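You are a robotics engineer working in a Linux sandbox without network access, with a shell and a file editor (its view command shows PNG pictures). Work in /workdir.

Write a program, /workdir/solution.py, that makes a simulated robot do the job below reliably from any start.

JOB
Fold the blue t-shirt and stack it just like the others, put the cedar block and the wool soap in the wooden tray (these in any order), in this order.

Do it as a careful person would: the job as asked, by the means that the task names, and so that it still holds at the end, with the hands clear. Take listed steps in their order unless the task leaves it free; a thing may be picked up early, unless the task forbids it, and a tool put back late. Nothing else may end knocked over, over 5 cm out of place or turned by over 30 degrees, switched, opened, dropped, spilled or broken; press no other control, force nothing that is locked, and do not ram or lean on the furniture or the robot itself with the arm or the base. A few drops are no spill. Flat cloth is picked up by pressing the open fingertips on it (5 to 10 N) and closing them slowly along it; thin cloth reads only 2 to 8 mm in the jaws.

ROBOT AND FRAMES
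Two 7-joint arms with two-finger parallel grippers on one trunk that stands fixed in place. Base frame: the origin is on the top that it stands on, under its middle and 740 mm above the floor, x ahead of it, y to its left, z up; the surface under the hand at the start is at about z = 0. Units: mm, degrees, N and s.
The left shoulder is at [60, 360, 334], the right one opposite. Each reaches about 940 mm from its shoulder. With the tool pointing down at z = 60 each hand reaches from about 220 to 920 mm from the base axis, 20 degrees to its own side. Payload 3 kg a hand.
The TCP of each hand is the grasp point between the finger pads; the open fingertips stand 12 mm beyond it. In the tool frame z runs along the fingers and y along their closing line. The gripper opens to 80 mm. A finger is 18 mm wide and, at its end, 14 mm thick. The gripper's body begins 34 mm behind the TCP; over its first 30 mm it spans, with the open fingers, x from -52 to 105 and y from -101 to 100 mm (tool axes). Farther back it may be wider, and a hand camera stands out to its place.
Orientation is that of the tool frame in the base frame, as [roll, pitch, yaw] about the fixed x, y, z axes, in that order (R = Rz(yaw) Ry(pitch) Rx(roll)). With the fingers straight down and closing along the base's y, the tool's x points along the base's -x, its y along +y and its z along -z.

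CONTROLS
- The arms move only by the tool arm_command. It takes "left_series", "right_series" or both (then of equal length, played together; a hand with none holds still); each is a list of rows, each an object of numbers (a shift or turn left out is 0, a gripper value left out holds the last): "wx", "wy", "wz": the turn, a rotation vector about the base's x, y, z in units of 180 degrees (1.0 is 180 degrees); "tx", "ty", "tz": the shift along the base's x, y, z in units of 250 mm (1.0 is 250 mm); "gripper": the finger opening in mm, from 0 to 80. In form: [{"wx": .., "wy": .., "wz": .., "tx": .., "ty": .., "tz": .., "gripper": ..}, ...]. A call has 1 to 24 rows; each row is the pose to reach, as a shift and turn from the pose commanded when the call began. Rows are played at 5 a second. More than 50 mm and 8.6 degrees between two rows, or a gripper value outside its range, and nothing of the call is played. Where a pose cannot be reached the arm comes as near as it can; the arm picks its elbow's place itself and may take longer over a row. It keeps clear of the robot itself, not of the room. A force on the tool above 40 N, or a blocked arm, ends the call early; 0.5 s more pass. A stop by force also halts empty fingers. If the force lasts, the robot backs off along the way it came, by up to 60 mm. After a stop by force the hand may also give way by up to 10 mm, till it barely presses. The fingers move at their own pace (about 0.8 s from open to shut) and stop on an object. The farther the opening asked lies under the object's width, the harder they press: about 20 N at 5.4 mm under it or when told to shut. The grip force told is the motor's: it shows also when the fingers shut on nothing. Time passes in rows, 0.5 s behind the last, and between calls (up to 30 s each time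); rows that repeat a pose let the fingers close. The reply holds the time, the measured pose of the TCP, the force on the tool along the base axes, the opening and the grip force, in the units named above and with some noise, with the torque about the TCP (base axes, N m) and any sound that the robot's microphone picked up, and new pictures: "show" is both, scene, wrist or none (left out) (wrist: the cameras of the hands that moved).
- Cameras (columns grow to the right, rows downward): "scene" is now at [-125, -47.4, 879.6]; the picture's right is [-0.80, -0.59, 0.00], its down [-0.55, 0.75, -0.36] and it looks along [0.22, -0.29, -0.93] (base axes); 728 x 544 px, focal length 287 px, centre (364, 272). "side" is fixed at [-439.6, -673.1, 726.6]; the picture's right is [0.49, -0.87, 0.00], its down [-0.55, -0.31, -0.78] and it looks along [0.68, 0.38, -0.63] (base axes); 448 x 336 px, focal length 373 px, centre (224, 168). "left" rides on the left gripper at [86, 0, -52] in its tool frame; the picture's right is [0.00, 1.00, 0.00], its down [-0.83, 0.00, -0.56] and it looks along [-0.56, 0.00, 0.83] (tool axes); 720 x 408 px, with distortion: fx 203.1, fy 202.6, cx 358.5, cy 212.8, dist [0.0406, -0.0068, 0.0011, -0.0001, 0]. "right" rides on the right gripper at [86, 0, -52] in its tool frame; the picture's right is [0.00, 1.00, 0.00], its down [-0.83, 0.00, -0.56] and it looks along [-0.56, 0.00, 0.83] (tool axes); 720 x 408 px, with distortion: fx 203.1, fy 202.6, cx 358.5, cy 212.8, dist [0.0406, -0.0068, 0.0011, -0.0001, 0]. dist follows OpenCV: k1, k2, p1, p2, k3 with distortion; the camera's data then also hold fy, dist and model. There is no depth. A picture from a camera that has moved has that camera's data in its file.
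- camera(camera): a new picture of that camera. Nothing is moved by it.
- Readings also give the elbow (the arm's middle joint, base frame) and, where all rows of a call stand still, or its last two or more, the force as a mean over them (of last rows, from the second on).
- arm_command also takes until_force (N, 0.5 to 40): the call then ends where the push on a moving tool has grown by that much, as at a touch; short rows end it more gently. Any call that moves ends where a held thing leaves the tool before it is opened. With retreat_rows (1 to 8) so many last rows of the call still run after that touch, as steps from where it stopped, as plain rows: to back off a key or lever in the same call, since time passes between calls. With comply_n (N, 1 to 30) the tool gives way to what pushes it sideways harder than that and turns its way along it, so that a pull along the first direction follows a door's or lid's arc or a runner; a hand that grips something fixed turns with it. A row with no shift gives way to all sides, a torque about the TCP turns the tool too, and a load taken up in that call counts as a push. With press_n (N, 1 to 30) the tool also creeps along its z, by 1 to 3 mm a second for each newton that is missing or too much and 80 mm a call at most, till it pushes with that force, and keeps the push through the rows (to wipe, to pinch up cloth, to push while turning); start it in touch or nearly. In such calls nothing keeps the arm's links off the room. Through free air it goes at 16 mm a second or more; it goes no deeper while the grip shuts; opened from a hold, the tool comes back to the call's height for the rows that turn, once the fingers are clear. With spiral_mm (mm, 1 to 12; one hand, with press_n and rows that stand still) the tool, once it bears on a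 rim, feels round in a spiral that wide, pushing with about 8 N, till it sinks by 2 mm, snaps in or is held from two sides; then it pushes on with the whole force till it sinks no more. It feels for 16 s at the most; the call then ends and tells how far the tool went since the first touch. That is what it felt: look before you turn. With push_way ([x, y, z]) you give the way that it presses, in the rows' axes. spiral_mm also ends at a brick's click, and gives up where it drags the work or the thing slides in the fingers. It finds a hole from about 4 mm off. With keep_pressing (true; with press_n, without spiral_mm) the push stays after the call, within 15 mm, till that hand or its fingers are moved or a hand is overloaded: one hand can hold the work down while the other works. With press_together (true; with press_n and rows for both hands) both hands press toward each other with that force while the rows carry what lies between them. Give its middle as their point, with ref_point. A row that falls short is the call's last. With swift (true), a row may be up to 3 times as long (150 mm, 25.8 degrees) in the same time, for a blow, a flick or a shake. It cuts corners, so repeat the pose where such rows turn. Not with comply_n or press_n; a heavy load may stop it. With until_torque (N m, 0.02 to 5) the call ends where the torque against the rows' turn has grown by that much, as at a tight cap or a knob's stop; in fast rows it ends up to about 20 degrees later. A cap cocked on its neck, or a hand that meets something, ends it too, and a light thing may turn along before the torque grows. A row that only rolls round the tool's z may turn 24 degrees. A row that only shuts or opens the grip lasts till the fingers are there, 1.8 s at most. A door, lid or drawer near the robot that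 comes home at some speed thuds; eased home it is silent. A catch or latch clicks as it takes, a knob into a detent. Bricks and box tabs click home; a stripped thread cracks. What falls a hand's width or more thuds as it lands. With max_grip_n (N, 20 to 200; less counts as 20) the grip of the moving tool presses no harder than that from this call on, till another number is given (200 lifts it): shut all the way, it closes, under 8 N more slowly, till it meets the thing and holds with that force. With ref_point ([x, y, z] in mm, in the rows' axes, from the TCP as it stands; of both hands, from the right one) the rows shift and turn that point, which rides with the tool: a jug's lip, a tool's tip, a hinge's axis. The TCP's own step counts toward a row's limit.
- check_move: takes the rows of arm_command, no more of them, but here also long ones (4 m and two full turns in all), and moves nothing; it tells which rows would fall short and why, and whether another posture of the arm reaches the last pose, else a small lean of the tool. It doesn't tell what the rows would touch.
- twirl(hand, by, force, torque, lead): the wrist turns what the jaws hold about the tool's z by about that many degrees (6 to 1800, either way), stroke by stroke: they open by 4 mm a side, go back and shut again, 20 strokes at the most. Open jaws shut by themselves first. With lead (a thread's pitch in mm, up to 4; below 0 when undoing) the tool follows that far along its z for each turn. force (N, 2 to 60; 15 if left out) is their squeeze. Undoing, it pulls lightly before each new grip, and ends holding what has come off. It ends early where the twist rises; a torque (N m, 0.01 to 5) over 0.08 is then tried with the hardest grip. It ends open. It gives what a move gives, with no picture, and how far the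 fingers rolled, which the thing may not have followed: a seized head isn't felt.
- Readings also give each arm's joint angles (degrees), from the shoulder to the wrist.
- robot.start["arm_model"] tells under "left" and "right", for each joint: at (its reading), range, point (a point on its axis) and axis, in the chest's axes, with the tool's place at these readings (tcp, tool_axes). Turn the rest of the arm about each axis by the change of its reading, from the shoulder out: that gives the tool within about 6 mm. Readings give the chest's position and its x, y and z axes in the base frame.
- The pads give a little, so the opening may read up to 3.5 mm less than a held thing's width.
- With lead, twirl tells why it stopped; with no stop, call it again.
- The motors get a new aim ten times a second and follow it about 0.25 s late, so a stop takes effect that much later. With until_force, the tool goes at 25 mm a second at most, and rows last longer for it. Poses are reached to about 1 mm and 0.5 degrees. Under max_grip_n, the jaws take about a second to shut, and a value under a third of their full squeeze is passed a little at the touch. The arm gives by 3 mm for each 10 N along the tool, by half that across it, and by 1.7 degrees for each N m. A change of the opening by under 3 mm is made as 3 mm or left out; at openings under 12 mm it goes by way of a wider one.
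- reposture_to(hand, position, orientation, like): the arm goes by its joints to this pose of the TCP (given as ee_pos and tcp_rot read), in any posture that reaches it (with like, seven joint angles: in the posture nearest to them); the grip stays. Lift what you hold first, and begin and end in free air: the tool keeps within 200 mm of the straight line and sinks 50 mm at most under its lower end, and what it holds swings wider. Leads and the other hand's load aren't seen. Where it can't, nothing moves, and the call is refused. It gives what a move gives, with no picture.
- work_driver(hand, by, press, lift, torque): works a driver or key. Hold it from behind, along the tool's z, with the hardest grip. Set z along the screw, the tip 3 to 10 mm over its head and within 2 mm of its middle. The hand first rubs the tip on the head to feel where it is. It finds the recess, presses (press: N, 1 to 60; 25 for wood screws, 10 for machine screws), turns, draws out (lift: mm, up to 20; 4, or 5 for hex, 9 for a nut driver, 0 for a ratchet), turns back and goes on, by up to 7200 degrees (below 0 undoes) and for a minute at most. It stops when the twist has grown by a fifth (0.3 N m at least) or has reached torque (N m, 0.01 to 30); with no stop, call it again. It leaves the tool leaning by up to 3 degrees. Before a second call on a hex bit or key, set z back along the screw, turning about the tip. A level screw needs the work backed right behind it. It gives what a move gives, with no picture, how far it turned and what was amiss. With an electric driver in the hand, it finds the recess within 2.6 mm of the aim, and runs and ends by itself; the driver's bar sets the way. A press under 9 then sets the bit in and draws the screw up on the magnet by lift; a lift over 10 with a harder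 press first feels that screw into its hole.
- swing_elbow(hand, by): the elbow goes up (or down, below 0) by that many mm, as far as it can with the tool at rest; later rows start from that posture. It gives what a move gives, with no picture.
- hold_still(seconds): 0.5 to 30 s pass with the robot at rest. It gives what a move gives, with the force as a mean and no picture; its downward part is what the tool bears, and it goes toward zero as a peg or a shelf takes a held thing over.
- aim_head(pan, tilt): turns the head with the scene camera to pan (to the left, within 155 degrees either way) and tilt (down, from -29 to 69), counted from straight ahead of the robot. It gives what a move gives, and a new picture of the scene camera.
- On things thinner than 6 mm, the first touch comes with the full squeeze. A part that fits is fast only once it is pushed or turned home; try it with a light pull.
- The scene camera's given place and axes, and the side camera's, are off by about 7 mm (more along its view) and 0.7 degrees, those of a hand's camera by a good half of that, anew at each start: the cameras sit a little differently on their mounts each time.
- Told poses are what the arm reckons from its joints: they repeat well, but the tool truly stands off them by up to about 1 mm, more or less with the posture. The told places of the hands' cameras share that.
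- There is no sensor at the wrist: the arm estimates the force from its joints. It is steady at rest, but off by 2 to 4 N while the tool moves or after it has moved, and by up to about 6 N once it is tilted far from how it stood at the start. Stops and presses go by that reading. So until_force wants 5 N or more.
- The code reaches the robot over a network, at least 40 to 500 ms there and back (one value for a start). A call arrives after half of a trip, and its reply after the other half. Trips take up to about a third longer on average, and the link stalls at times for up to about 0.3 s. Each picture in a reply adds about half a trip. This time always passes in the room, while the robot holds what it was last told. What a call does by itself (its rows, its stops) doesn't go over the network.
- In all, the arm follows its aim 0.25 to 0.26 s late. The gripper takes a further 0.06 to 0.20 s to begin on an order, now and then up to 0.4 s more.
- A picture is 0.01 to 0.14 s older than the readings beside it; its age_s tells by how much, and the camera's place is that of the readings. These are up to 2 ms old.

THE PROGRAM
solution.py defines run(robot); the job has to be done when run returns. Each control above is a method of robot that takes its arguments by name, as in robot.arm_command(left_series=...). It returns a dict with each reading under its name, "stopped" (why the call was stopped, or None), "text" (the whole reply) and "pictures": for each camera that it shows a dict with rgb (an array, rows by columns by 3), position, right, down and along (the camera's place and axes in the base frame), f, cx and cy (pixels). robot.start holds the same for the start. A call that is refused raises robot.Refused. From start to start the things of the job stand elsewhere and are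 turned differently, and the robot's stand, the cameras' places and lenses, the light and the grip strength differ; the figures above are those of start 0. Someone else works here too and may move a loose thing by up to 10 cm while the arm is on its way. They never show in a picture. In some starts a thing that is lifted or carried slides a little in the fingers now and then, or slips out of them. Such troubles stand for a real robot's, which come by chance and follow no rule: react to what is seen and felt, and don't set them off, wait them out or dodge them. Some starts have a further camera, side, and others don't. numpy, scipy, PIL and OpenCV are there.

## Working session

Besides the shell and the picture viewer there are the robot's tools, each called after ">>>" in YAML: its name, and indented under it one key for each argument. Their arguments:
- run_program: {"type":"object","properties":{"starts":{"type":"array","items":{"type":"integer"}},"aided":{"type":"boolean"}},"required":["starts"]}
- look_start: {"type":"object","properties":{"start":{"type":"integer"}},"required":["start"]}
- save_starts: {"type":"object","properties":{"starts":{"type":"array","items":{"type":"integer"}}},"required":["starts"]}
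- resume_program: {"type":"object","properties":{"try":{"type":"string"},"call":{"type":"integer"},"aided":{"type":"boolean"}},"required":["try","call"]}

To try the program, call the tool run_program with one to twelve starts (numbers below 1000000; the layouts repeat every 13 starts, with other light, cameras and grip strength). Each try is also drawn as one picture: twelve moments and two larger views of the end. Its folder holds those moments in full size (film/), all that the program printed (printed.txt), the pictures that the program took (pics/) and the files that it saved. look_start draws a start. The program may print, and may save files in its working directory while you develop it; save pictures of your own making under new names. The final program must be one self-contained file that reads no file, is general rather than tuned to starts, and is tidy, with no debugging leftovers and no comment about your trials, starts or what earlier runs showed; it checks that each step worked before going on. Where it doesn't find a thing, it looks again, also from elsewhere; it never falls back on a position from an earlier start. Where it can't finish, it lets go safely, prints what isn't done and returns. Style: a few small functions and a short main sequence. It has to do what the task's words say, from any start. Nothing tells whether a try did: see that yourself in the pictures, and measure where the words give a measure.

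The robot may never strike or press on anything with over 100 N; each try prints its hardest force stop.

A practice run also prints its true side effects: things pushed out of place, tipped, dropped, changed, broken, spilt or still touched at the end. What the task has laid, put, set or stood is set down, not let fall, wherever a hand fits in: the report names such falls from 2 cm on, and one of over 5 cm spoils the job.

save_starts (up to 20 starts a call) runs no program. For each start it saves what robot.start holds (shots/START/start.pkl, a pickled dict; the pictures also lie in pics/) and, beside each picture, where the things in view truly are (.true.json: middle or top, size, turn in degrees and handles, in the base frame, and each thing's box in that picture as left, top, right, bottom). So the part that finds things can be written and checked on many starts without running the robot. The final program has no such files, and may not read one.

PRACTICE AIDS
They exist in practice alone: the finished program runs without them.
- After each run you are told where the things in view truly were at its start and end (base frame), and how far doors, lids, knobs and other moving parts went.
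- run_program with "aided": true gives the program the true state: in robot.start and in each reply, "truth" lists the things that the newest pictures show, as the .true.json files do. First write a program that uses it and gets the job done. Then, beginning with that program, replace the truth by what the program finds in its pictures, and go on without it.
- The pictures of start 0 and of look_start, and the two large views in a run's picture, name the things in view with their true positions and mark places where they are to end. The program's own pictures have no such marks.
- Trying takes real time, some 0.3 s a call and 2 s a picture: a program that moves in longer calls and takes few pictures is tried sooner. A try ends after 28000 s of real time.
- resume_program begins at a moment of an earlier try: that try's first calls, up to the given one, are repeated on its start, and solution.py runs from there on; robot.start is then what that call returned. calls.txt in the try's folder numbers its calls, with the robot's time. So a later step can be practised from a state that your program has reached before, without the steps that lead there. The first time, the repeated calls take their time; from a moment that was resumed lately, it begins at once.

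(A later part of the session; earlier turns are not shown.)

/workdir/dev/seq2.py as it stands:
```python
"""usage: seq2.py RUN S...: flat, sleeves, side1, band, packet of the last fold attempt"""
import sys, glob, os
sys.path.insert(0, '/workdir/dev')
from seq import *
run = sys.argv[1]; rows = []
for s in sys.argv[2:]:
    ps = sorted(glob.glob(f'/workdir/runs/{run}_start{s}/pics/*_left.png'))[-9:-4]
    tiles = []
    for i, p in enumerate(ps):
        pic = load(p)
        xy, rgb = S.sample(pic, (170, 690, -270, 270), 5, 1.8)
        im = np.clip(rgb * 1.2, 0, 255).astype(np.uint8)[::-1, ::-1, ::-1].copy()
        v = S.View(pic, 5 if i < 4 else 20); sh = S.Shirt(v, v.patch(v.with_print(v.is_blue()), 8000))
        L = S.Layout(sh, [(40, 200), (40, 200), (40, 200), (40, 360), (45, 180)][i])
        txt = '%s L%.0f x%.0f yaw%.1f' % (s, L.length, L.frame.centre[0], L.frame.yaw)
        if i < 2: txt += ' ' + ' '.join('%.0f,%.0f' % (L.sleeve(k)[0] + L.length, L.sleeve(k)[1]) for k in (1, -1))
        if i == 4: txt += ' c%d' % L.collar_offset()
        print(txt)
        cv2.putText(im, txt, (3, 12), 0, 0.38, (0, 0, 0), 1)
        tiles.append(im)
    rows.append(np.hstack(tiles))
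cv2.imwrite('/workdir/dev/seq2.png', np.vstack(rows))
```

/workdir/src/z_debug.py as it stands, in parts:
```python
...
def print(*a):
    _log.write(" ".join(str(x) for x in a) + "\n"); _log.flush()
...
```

View /workdir/dev/fc1.png

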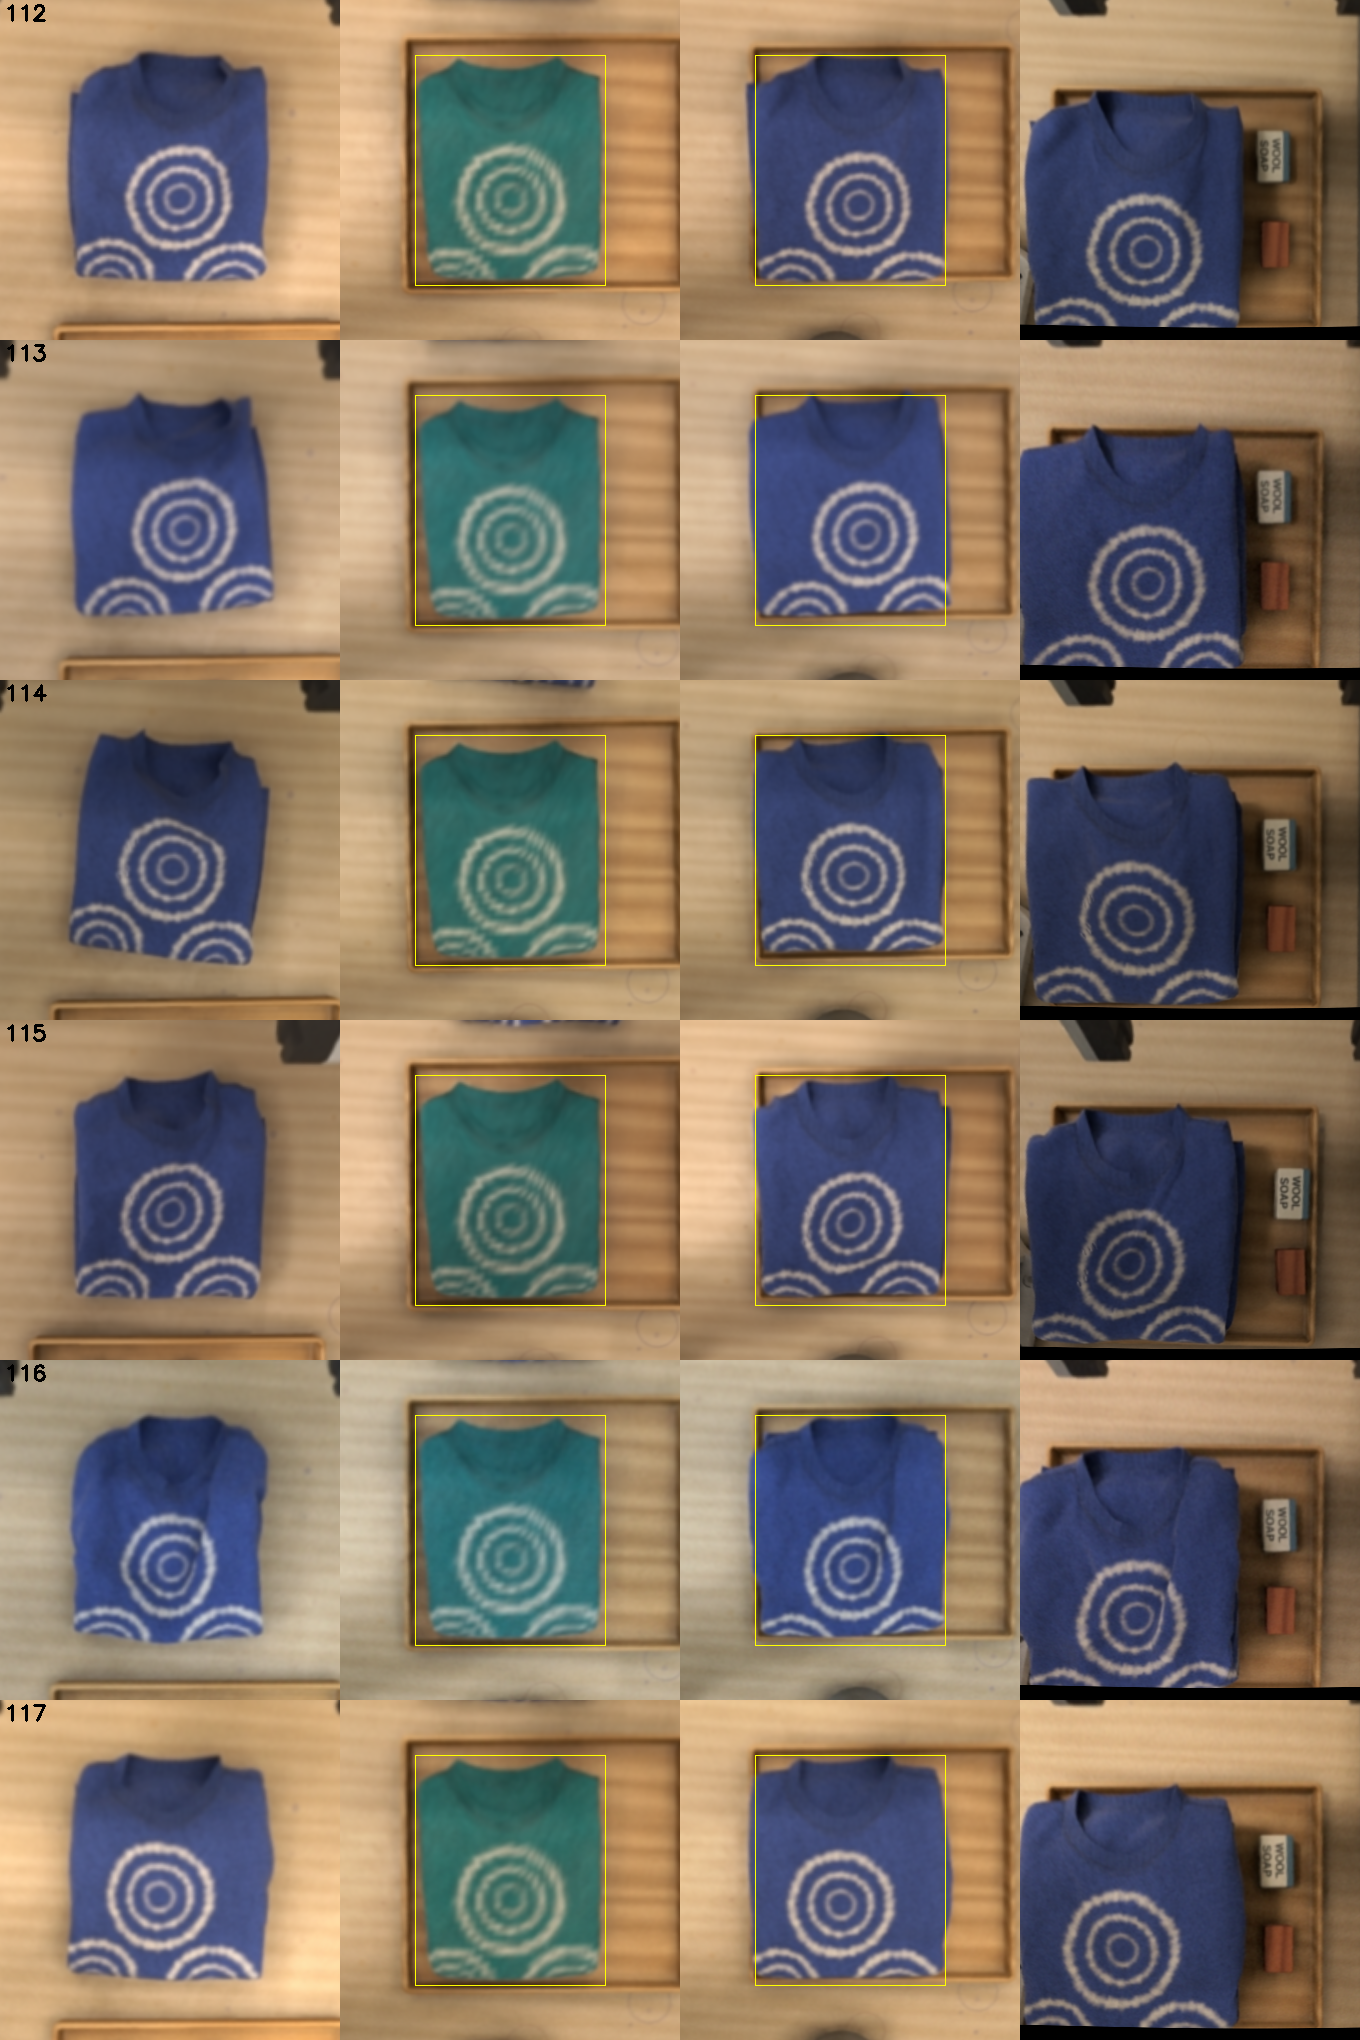

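View /workdir/dev/fc2.png

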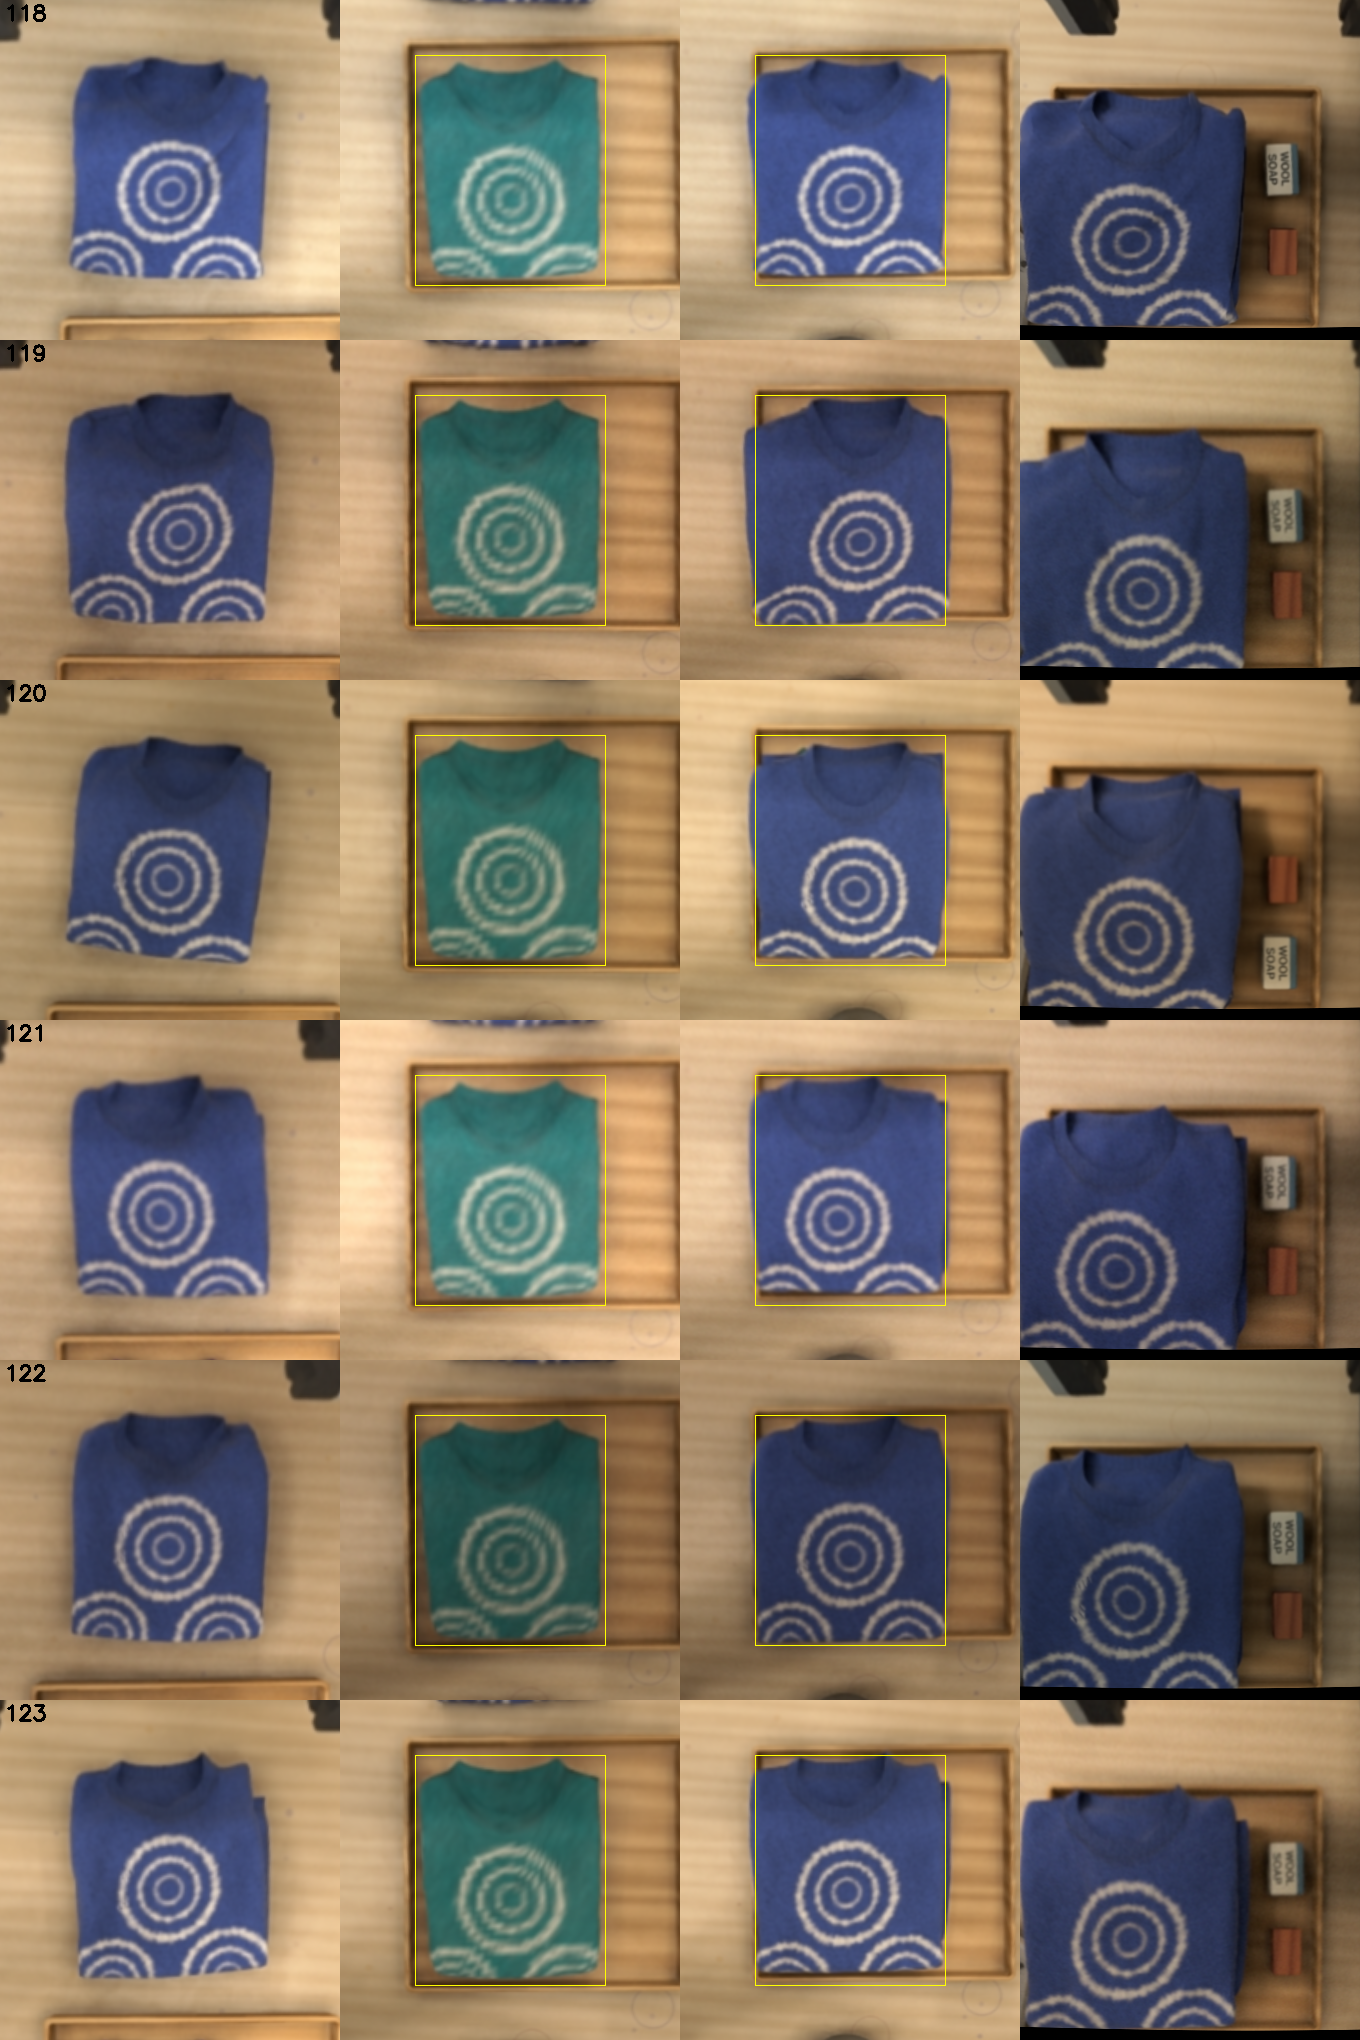

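View /workdir/dev/seq117.png

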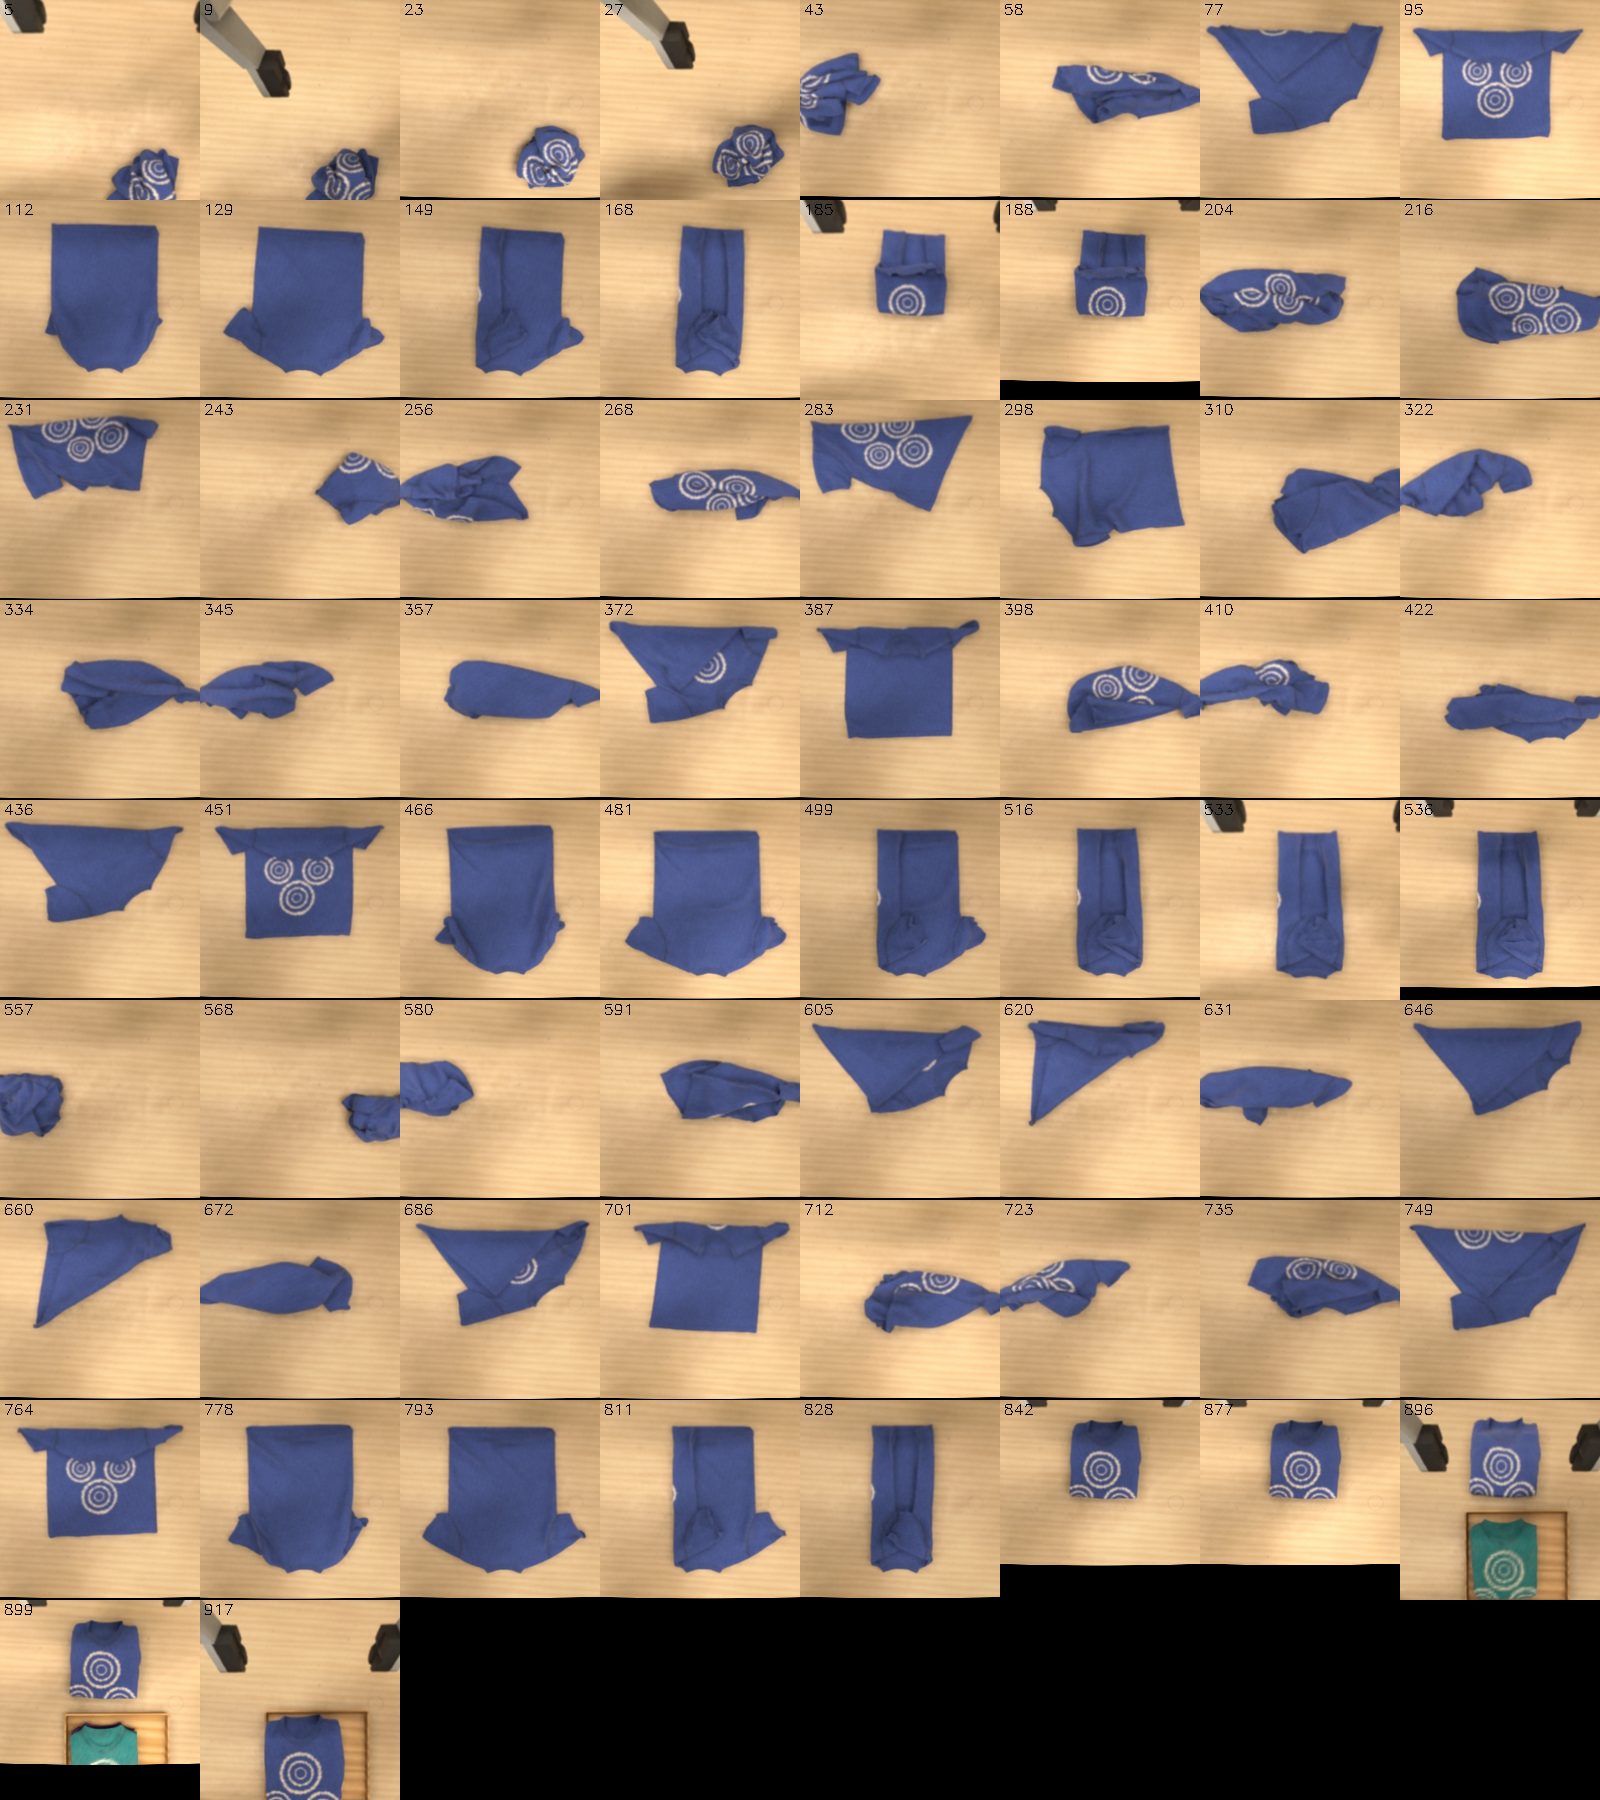

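```bash
cd /workdir; python dev/seq2.py 043 112 113 115 116 118 119; cp dev/seq2.png dev/s2a.png; python dev/seq2.py 043 114 117 120 121 122 123 >/dev/null; grep -v "arm_command$\|reposture_to$\|camera$" runs/043_*/calls.txt | head; for s in 112 113 114 115 116 118 119 120 121 122 123; do echo -n "$s: "; grep camera runs/043_start$s/calls.txt | awk '{printf "%d ", $1-p; p=$1}'; echo; done
```

```text
112 L444 x634 yaw0.5 108,215 111,-195
112 L432 x623 yaw-0.9 98,235 113,-237
112 L432 x622 yaw-0.6
112 L435 x626 yaw-1.3
112 L219 x647 yaw-0.7 c-18
113 L426 x630 yaw2.0 103,225 81,-189
113 L411 x629 yaw6.4 101,239 71,-221
113 L411 x630 yaw6.9
113 L419 x630 yaw4.5
113 L205 x638 yaw2.6 c-18
115 L428 x638 yaw0.2 91,200 140,-198
115 L423 x626 yaw-4.6 95,237 125,-236
115 L424 x624 yaw-2.6
115 L426 x628 yaw-3.6
115 L214 x646 yaw-1.2 c-6
116 L436 x645 yaw-1.1 103,228 100,-234
116 L433 x644 yaw-1.1 103,232 102,-244
116 L434 x644 yaw-0.4
116 L434 x646 yaw-3.0
116 L219 x642 yaw-1.4 c-15
118 L432 x638 yaw-0.1 113,162 134,-222
118 L423 x632 yaw-1.1 105,216 106,-247
118 L426 x634 yaw-1.3
118 L426 x636 yaw-2.3
118 L211 x646 yaw-1.4 c-9
119 L431 x647 yaw2.3 133,216 127,-213
119 L423 x640 yaw2.4 102,232 109,-235
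119 L423 x642 yaw2.9
119 L424 x642 yaw-0.4
119 L222 x660 yaw-0.7 c-12
112: 4 3 11 11 14 14 14 15 17 17 14 3 2 12 2 11 4 3 13 3 3 14 3 3 14 4 2 4 2 9 2 13 2 4 2 4 2 13 2 
113: 4 3 11 11 14 14 14 15 17 17 14 3 2 9 2 11 2 12 2 11 4 3 13 3 3 14 3 3 14 4 2 4 2 13 2 4 2 4 2 13 2 
114: 4 3 11 11 14 14 14 15 17 17 14 3 2 12 2 11 4 3 13 3 3 14 3 3 14 4 2 4 2 13 2 4 2 4 2 13 2 
115: 4 3 11 11 14 14 14 15 17 17 14 3 2 12 2 8 2 11 4 3 13 3 3 14 3 3 14 10 4 2 4 2 13 2 4 2 4 2 13 2 
116: 4 3 11 11 14 14 14 15 17 17 14 3 2 12 2 11 4 3 13 3 3 14 3 3 14 4 2 4 2 13 2 4 2 4 2 13 2 
118: 5 3 11 11 14 14 14 15 17 17 14 3 2 12 2 11 4 3 13 3 3 14 3 3 14 4 2 4 2 13 2 4 2 4 2 13 2 
119: 4 3 11 11 14 14 14 15 17 17 14 3 2 12 2 11 4 3 13 3 3 14 3 3 14 4 2 4 2 13 2 4 2 4 2 10 2 13 2 
120: 4 3 11 11 14 14 14 15 17 17 13 3 17 11 11 11 14 14 14 15 17 17 14 3 2 12 2 11 4 3 13 3 3 14 3 3 14 4 2 4 2 13 2 4 2 4 2 13 2 
121: 4 3 11 11 14 14 14 15 17 17 14 3 2 12 2 9 2 11 4 3 13 3 3 14 3 3 14 4 2 4 2 13 2 4 2 4 2 13 2 
122: 4 3 11 11 14 14 14 15 17 17 14 3 2 8 2 12 2 11 4 3 13 3 3 14 3 3 14 4 2 4 2 13 2 4 2 4 2 13 2 
123: 4 3 11 11 14 14 14 15 17 17 14 3 2 12 2 11 4 3 13 3 3 14 3 3 14 4 2 4 2 13 2 4 2 4 2 10 2 13 2 
```

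View /workdir/dev/s2a.png

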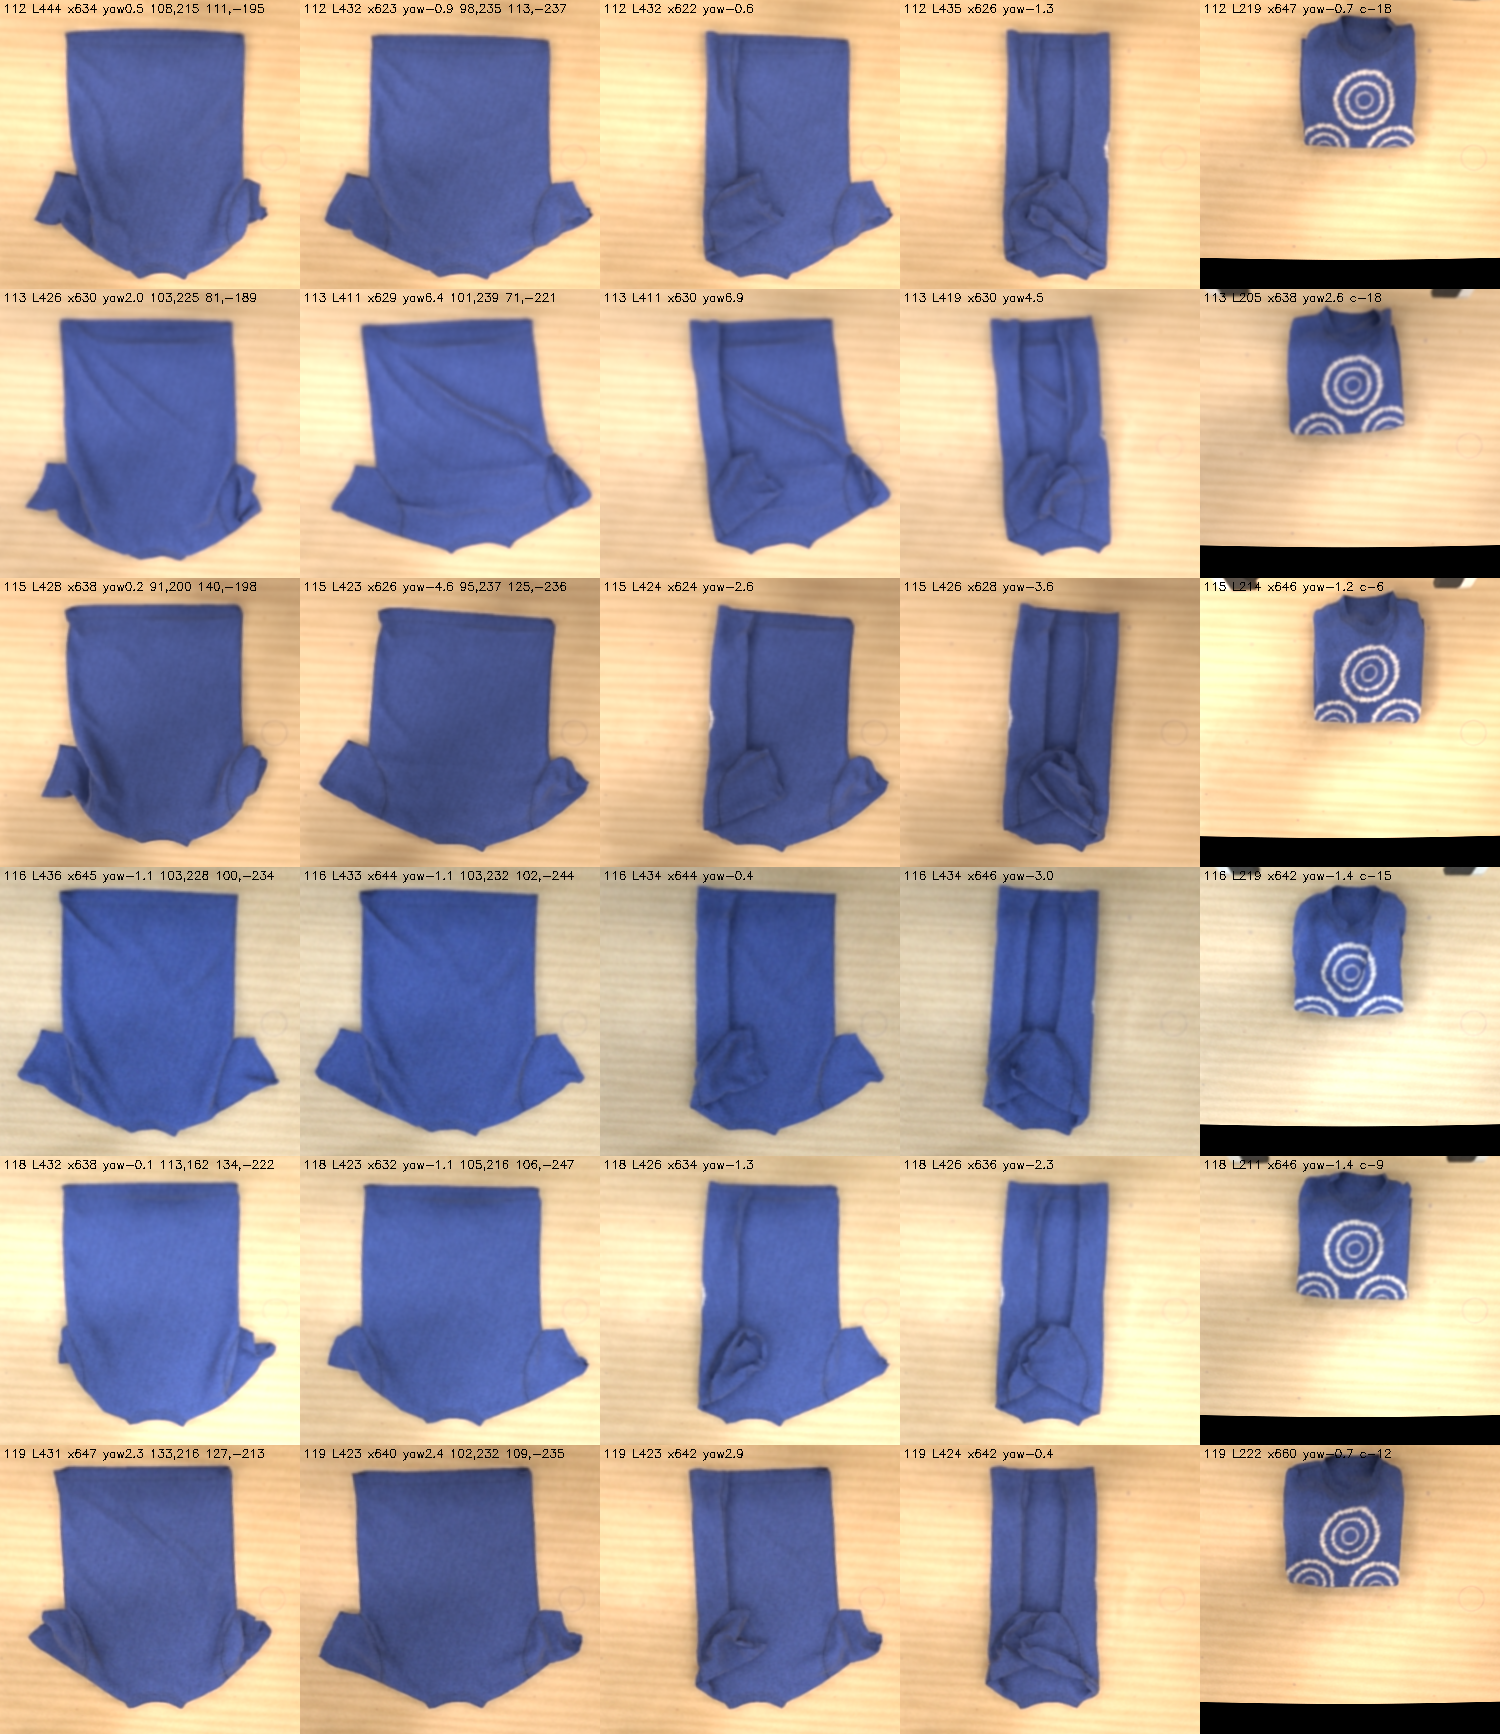

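```bash
cd /workdir; python - <<'EOF'
import numpy as np
def durs(s):
    L=[l.split() for l in open(f'runs/043_start{s}/calls.txt')]
    t=np.array([float(l[1]) for l in L]); k=[l[3] for l in L]
    return np.diff(np.r_[0,t]),k,t
segs={}
for s in (112,113,114,115,116,118,119,120,121,122,123):
    d,k,t=durs(s); cams=[i for i,x in enumerate(k) if x=='camera']
    lat=np.median([d[i] for i in cams])
    segs[s]=[(cams[j]+2,np.round(d[cams[j]+1:cams[j+1]]-lat,1)) for j in range(len(cams)-1)]
for j in range(1,10):
    print('seg',j)
    for s in segs:
        print('  ',s,segs[s][j][0],' '.join('%4.1f'%x for x in segs[s][j][1]), '*' if s in (115,118,122) else '')
EOF
```

```text
seg 1
   112 8  2.9  3.9  1.2  5.5  3.2  3.7  2.2  1.6  1.5  2.7 
   113 8  2.8  3.9  1.3  5.5  3.2  3.7  2.1  1.6  1.8  2.7 
   114 8  3.3  3.9  1.2  2.5  3.1  3.7  2.0  1.1  1.6  3.2 
   115 8  2.5  4.1  1.3  2.4  3.1  3.6  2.1  1.6  1.6  2.6 *
   116 8  2.7  4.2  1.3  5.5  3.2  3.7  2.1  1.7  1.7  2.6 
   118 9  2.7  4.1  1.3  2.6  3.3  3.7  2.1  1.6  1.6  2.7 *
   119 8  2.5  3.8  1.3  2.5  3.8  3.6  2.2  1.1  1.6  3.3 
   120 8  2.7  3.9  1.4  2.5  3.2  3.7  2.2  1.1  1.6  2.5 
   121 8  2.9  3.9  1.3  5.6  3.9  3.7  2.9  1.6  1.8  2.6 
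   122 8  2.7  3.9  1.3  5.5  3.2  3.6  2.1  1.6  1.7  2.5 *
   123 8  2.7  4.2  1.3  2.5  3.2  3.8  2.1  1.6  1.7  2.7 
seg 2
   112 19  2.8  3.7  1.3  1.9  3.4  3.7  2.2  1.0  1.3  2.8 
   113 19  2.8  3.7  1.3  5.5  3.5  3.6  2.1  1.1  1.5  2.7 
   114 19  2.7  3.6  1.3  1.1  3.8  3.7  2.1  1.7  1.4  2.6 
   115 19  2.7  3.7  1.2  1.7  3.7  3.6  2.1  1.6  1.3  2.5 *
   116 19  2.7  3.9  1.3  1.2  3.5  3.8  2.1  1.2  1.3  2.6 
   118 20  2.8  4.3  1.3  0.9  4.2  3.8  2.1  1.3  1.4  2.6 *
   119 19  2.9  3.6  1.3  1.4  3.9  3.6  2.1  1.6  2.0  2.5 
   120 19  2.8  4.5  1.3  1.9  3.7  3.6  2.2  1.1  1.4  2.6 
   121 19  2.9  4.0  1.3  1.9  3.8  3.7  2.1  1.7  1.3  2.6 
   122 19  2.7  3.7  1.2  1.9  3.6  3.8  2.1  1.2  1.3  2.5 *
   123 19  2.8  3.9  1.3  1.6  3.8  3.7  2.2  1.3  2.1  2.6 
seg 3
   112 30  2.8  3.3  1.4  1.8  2.5  1.8  1.6  3.4  2.1  1.3  2.0  2.0  2.6 
   113 30  2.7  3.3  1.3  5.5  2.5  1.7  1.5  3.5  2.3  1.2  2.2  2.0  2.6 
   114 30  3.4  3.4  1.3  2.0  2.7  2.0  1.5  3.4  2.1  1.8  2.0  2.0  2.6 
   115 30  2.7  3.3  1.2  1.9  2.6  1.6  1.5  3.5  2.0  1.3  2.1  2.2  2.6 *
   116 30  2.7  3.4  1.3  5.5  2.5  1.6  1.5  3.5  2.2  1.8  2.1  2.1  2.6 
   118 31  2.8  3.5  1.3  5.5  2.6  1.8  1.5  3.5  2.1  1.4  2.2  2.1  2.7 *
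   119 30  3.3  4.1  1.3  5.4  2.5  1.8  1.5  3.6  2.1  1.2  2.2  1.9  2.7 
   120 30  2.7  3.6  1.3  2.1  2.5  1.6  1.5  3.5  2.1  1.3  2.1  2.2  2.7 
   121 30  2.8  3.3  1.4  5.5  2.5  2.1  1.5  3.6  2.1  1.3  2.1  2.0  2.8 
   122 30  2.6  3.4  1.3  5.5  2.5  1.5  1.5  3.5  2.0  1.3  2.0  2.0  2.6 *
   123 30  2.8  4.2  1.3  2.1  2.5  2.0  1.5  3.5  2.1  1.2  2.1  2.1  2.8 
seg 4
   112 44  2.8  4.7  1.3  1.7  2.8  1.2  1.6  3.6  2.0  1.3  2.2  1.9  2.7 
   113 44  2.6  4.6  1.3  5.5  2.9  1.6  1.5  3.6  2.1  1.3  2.0  2.0  2.7 
   114 44  2.7  4.8  1.3  5.4  2.9  1.7  1.6  3.4  2.1  1.3  2.0  2.0  2.5 
   115 44  2.6  4.6  1.3  2.1  2.8  1.7  1.5  3.4  2.1  1.8  1.9  2.0  2.7 *
   116 44  2.7  4.7  1.3  1.9  3.5  1.3  1.5  3.6  2.1  1.5  2.8  2.0  2.6 
   118 45  2.7  4.6  1.2  5.5  3.5  1.3  1.7  3.6  2.1  2.5  2.0  2.0  2.7 *
   119 44  2.6  5.2  1.2  1.9  3.4  1.7  1.5  3.4  2.1  1.7  2.0  2.0  2.7 
   120 44  2.7  4.5  1.3  2.1  2.9  1.4  1.5  3.5  2.1  1.3  2.1  2.2  2.5 
   121 44  2.8  4.7  1.3  2.3  2.9  1.7  1.5  3.6  2.1  1.9  2.0  2.1  2.6 
   122 44  2.6  4.7  1.3  5.5  2.8  1.3  1.5  3.5  2.1  1.2  2.1  2.0  2.5 *
   123 44  2.8  4.4  1.3  2.5  2.7  1.7  1.5  3.6  2.1  1.3  2.0  2.2  2.5 
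seg 5
   112 58  2.8  3.8  1.3  1.1  2.8  1.3  1.9  4.5  2.1  1.4  2.1  2.3  2.7 
   113 58  2.7  3.9  1.3  1.1  3.0  1.4  1.9  4.5  2.1  1.3  2.1  2.1  2.6 
   114 58  2.6  3.8  1.3  5.5  2.8  1.3  1.9  4.5  2.0  1.8  2.1  2.1  2.7 
   115 58  2.6  3.8  1.3  1.1  2.8  1.4  1.8  4.5  2.0  1.3  2.1  2.1  2.6 *
   116 58  2.7  3.8  1.3  1.1  3.0  1.3  1.9  4.6  2.1  1.8  2.2  2.1  2.6 
   118 59  2.8  3.9  1.3  1.1  2.8  1.4  1.9  4.5  2.0  1.3  2.1  2.1  2.6 *
   119 58  2.6  4.4  1.8  5.4  3.0  1.4  1.8  4.5  2.0  1.4  2.1  2.3  2.5 
   120 58  2.7  3.7  1.3  1.1  2.9  1.4  1.9  4.5  2.2  1.3  2.1  2.2  2.7 
   121 58  2.8  3.7  1.3  1.2  2.9  1.4  1.9  4.6  2.1  1.8  2.4  2.1  2.7 
   122 58  2.6  3.8  1.4  1.3  3.0  1.3  1.9  4.5  2.0  1.3  2.1  2.1  2.5 *
   123 58  2.7  4.0  1.3  1.1  3.0  1.3  2.0  4.5  2.2  1.3  2.3  2.1  2.7 
seg 6
   112 72  2.9  1.9  1.7  1.3  1.3  2.3  0.6  2.3  0.7  2.3  2.1  1.9  1.5  2.6 
   113 72  2.6  1.7  1.8  1.3  1.3  1.7  1.2  2.7  0.7  2.0  1.6  1.4  1.4  2.6 
   114 72  2.7  1.8  1.7  1.8  1.3  1.7  0.6  3.3  0.7  2.0  1.3  1.5  1.3  2.7 
   115 72  2.6  1.8  1.6  1.1  1.3  1.6  0.7  2.6  0.7  1.8  1.8  1.3  1.6  2.6 *
   116 72  2.7  1.7  1.6  1.4  1.4  1.7  0.7  1.0  0.7  2.2  1.4  1.7  1.4  2.6 
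   118 73  2.7  1.8  1.6  1.6  1.3  1.7  0.8  3.2  0.7  1.9  1.5  1.4  1.5  2.5 *
   119 72  3.4  1.6  1.7  1.5  1.3  1.6  0.7  1.9  0.7  2.0  1.7  1.5  1.5  2.6 
   120 72  2.7  1.8  1.6  1.4  1.4  1.7  1.2  2.9  0.7  2.1  1.7  2.1  1.8  2.6 
   121 72  2.8  1.8  1.8  1.2  1.3  1.7  1.3  3.9  0.7  2.0  1.6  1.5  1.6  2.7 
   122 72  2.7  1.8  1.6  1.1  1.3  1.7  0.6  2.6  0.7  2.0  1.8  1.4  1.7  2.5 *
   123 72  2.8  1.8  1.7  1.2  1.2  1.7  0.9  1.6  0.7  2.0  1.3  1.4  1.8  2.7 
seg 7
   112 87  2.7  1.7  2.9  1.4  1.2  1.7  3.3  0.7  2.1  1.2  2.3  0.7  2.1  1.7  2.7  2.7 
   113 87  2.6  1.9  2.9  1.2  1.3  1.7  3.3  0.7  2.1  1.3  2.4  0.7  2.1  1.4  2.8  2.5 
   114 87  2.6  1.7  3.0  1.0  1.3  1.7  3.3  0.6  2.1  1.4  2.5  0.7  2.0  1.3  2.3  3.4 
   115 87  2.6  1.7  2.8  1.1  1.2  2.2  3.3  0.6  2.1  1.2  2.3  0.7  2.1  1.2  2.5  2.5 *
   116 87  2.7  1.7  3.1  1.2  1.3  1.7  3.3  0.7  2.2  1.3  2.5  0.7  2.2  1.3  2.5  2.7 
   118 88  2.8  1.6  2.9  1.2  1.3  1.7  3.3  0.6  2.3  1.3  2.4  0.6  2.1  1.3  2.4  2.7 *
   119 87  2.8  1.6  3.0  1.1  1.3  2.4  3.2  0.7  2.2  1.4  2.5  0.6  2.1  1.3  2.6  2.7 
   120 87  2.8  1.8  2.8  1.9  1.3  1.7  3.3  0.7  2.1  1.4  2.2  0.7  2.1  1.3  2.7  2.7 
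   121 87  2.8  1.7  3.0  1.2  1.3  1.8  3.3  0.8  2.1  1.3  2.5  0.7  2.1  1.4  2.6  2.6 
   122 87  2.7  1.6  3.0  1.1  1.2  1.7  3.3  0.6  2.1  1.8  2.3  0.7  2.0  1.3  2.7  2.5 *
   123 87  2.7  1.7  3.1  1.1  1.3  1.7  3.3  0.7  2.1  1.3  2.4  0.7  2.1  1.3  2.7  2.7 
seg 8
   112 104  2.7  1.7  3.0  1.3  1.3  1.6  3.3  0.6  2.0  1.3  2.5  0.7  2.1  1.2  2.5  2.7 
   113 104  2.8  1.6  3.1  1.1  1.3  1.7  3.3  0.7  2.1  1.3  2.4  0.7  2.1  1.4  2.3  2.7 
   114 104  3.4  1.8  3.6  1.2  1.3  1.7  3.3  0.6  2.1  1.3  2.7  0.7  2.0  1.3  2.6  2.5 
   115 104  2.8  1.6  2.9  1.2  1.2  1.7  3.3  0.6  2.1  1.2  2.5  0.7  2.0  1.3  2.6  2.5 *
   116 104  3.0  1.6  3.0  1.2  1.3  1.7  3.3  0.8  2.1  1.3  2.5  0.7  2.2  1.3  2.6  2.6 
   118 105  2.8  1.6  3.0  1.1  1.3  1.7  3.4  0.7  2.1  1.3  2.4  0.7  2.0  1.3  2.6  2.5 *
   119 104  2.7  1.8  3.6  1.9  1.3  1.7  3.3  0.6  2.8  1.3  2.6  0.6  2.1  1.2  2.5  2.5 
   120 104  2.7  1.7  2.9  1.3  1.4  1.7  3.3  0.7  2.1  1.4  2.4  0.7  2.1  1.3  2.4  2.7 
   121 104  2.8  1.7  2.9  1.2  1.3  1.8  3.3  0.7  2.2  1.5  2.5  0.7  2.1  1.4  2.4  2.6 
   122 104  3.0  1.6  3.3  1.2  1.3  1.7  3.2  0.7  2.1  1.7  2.7  0.7  2.0  1.3  2.4  2.7 *
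   123 104  2.7  1.7  3.1  1.2  1.3  1.7  3.3  0.7  2.0  1.4  2.5  0.7  2.2  1.8  2.4  2.7 
seg 9
   112 121  3.0  2.2  2.2  1.8  1.3  1.7  1.0  4.1  1.9  1.1  2.5  2.6  2.3 
   113 121  2.8  2.4  2.0  1.8  1.4  2.2  1.2  4.2  2.1  1.6  2.6  2.3  3.0 
   114 121  2.8  2.0  2.3  1.6  1.3  1.7  2.0  4.1  2.1  1.1  2.2  2.5  3.0 
   115 121  2.6  2.1  2.1  1.7  1.2  1.7  1.6  4.3  2.2  1.1  2.4  2.5  2.2 *
   116 121  2.8  2.1  2.3  1.9  1.3  1.7  1.3  4.5  1.9  1.6  2.4  2.6  2.4 
   118 122  2.8  2.0  2.1  1.8  1.3  1.7  1.1  4.1  1.8  1.1  2.4  2.6  2.4 *
   119 121  2.6  2.0  2.5  1.8  1.2  1.7  1.2  4.2  1.8  1.6  2.5  2.5  2.2 
   120 121  2.7  2.4  2.2  2.8  1.3  1.7  1.3  1.9  1.6  2.3  2.7  2.5 
   121 121  2.8  2.3  2.3  1.7  1.4  2.2  1.9  4.4  1.9  1.1  2.5  2.5  2.4 
   122 121  2.8  2.4  2.2  1.6  1.3  1.6  1.3  4.4  1.9  1.0  2.4  2.5  3.1 *
   123 121  2.8  2.4  2.1  1.7  1.3  1.7  1.3  4.3  1.9  1.7  2.4  2.4  2.4 
```

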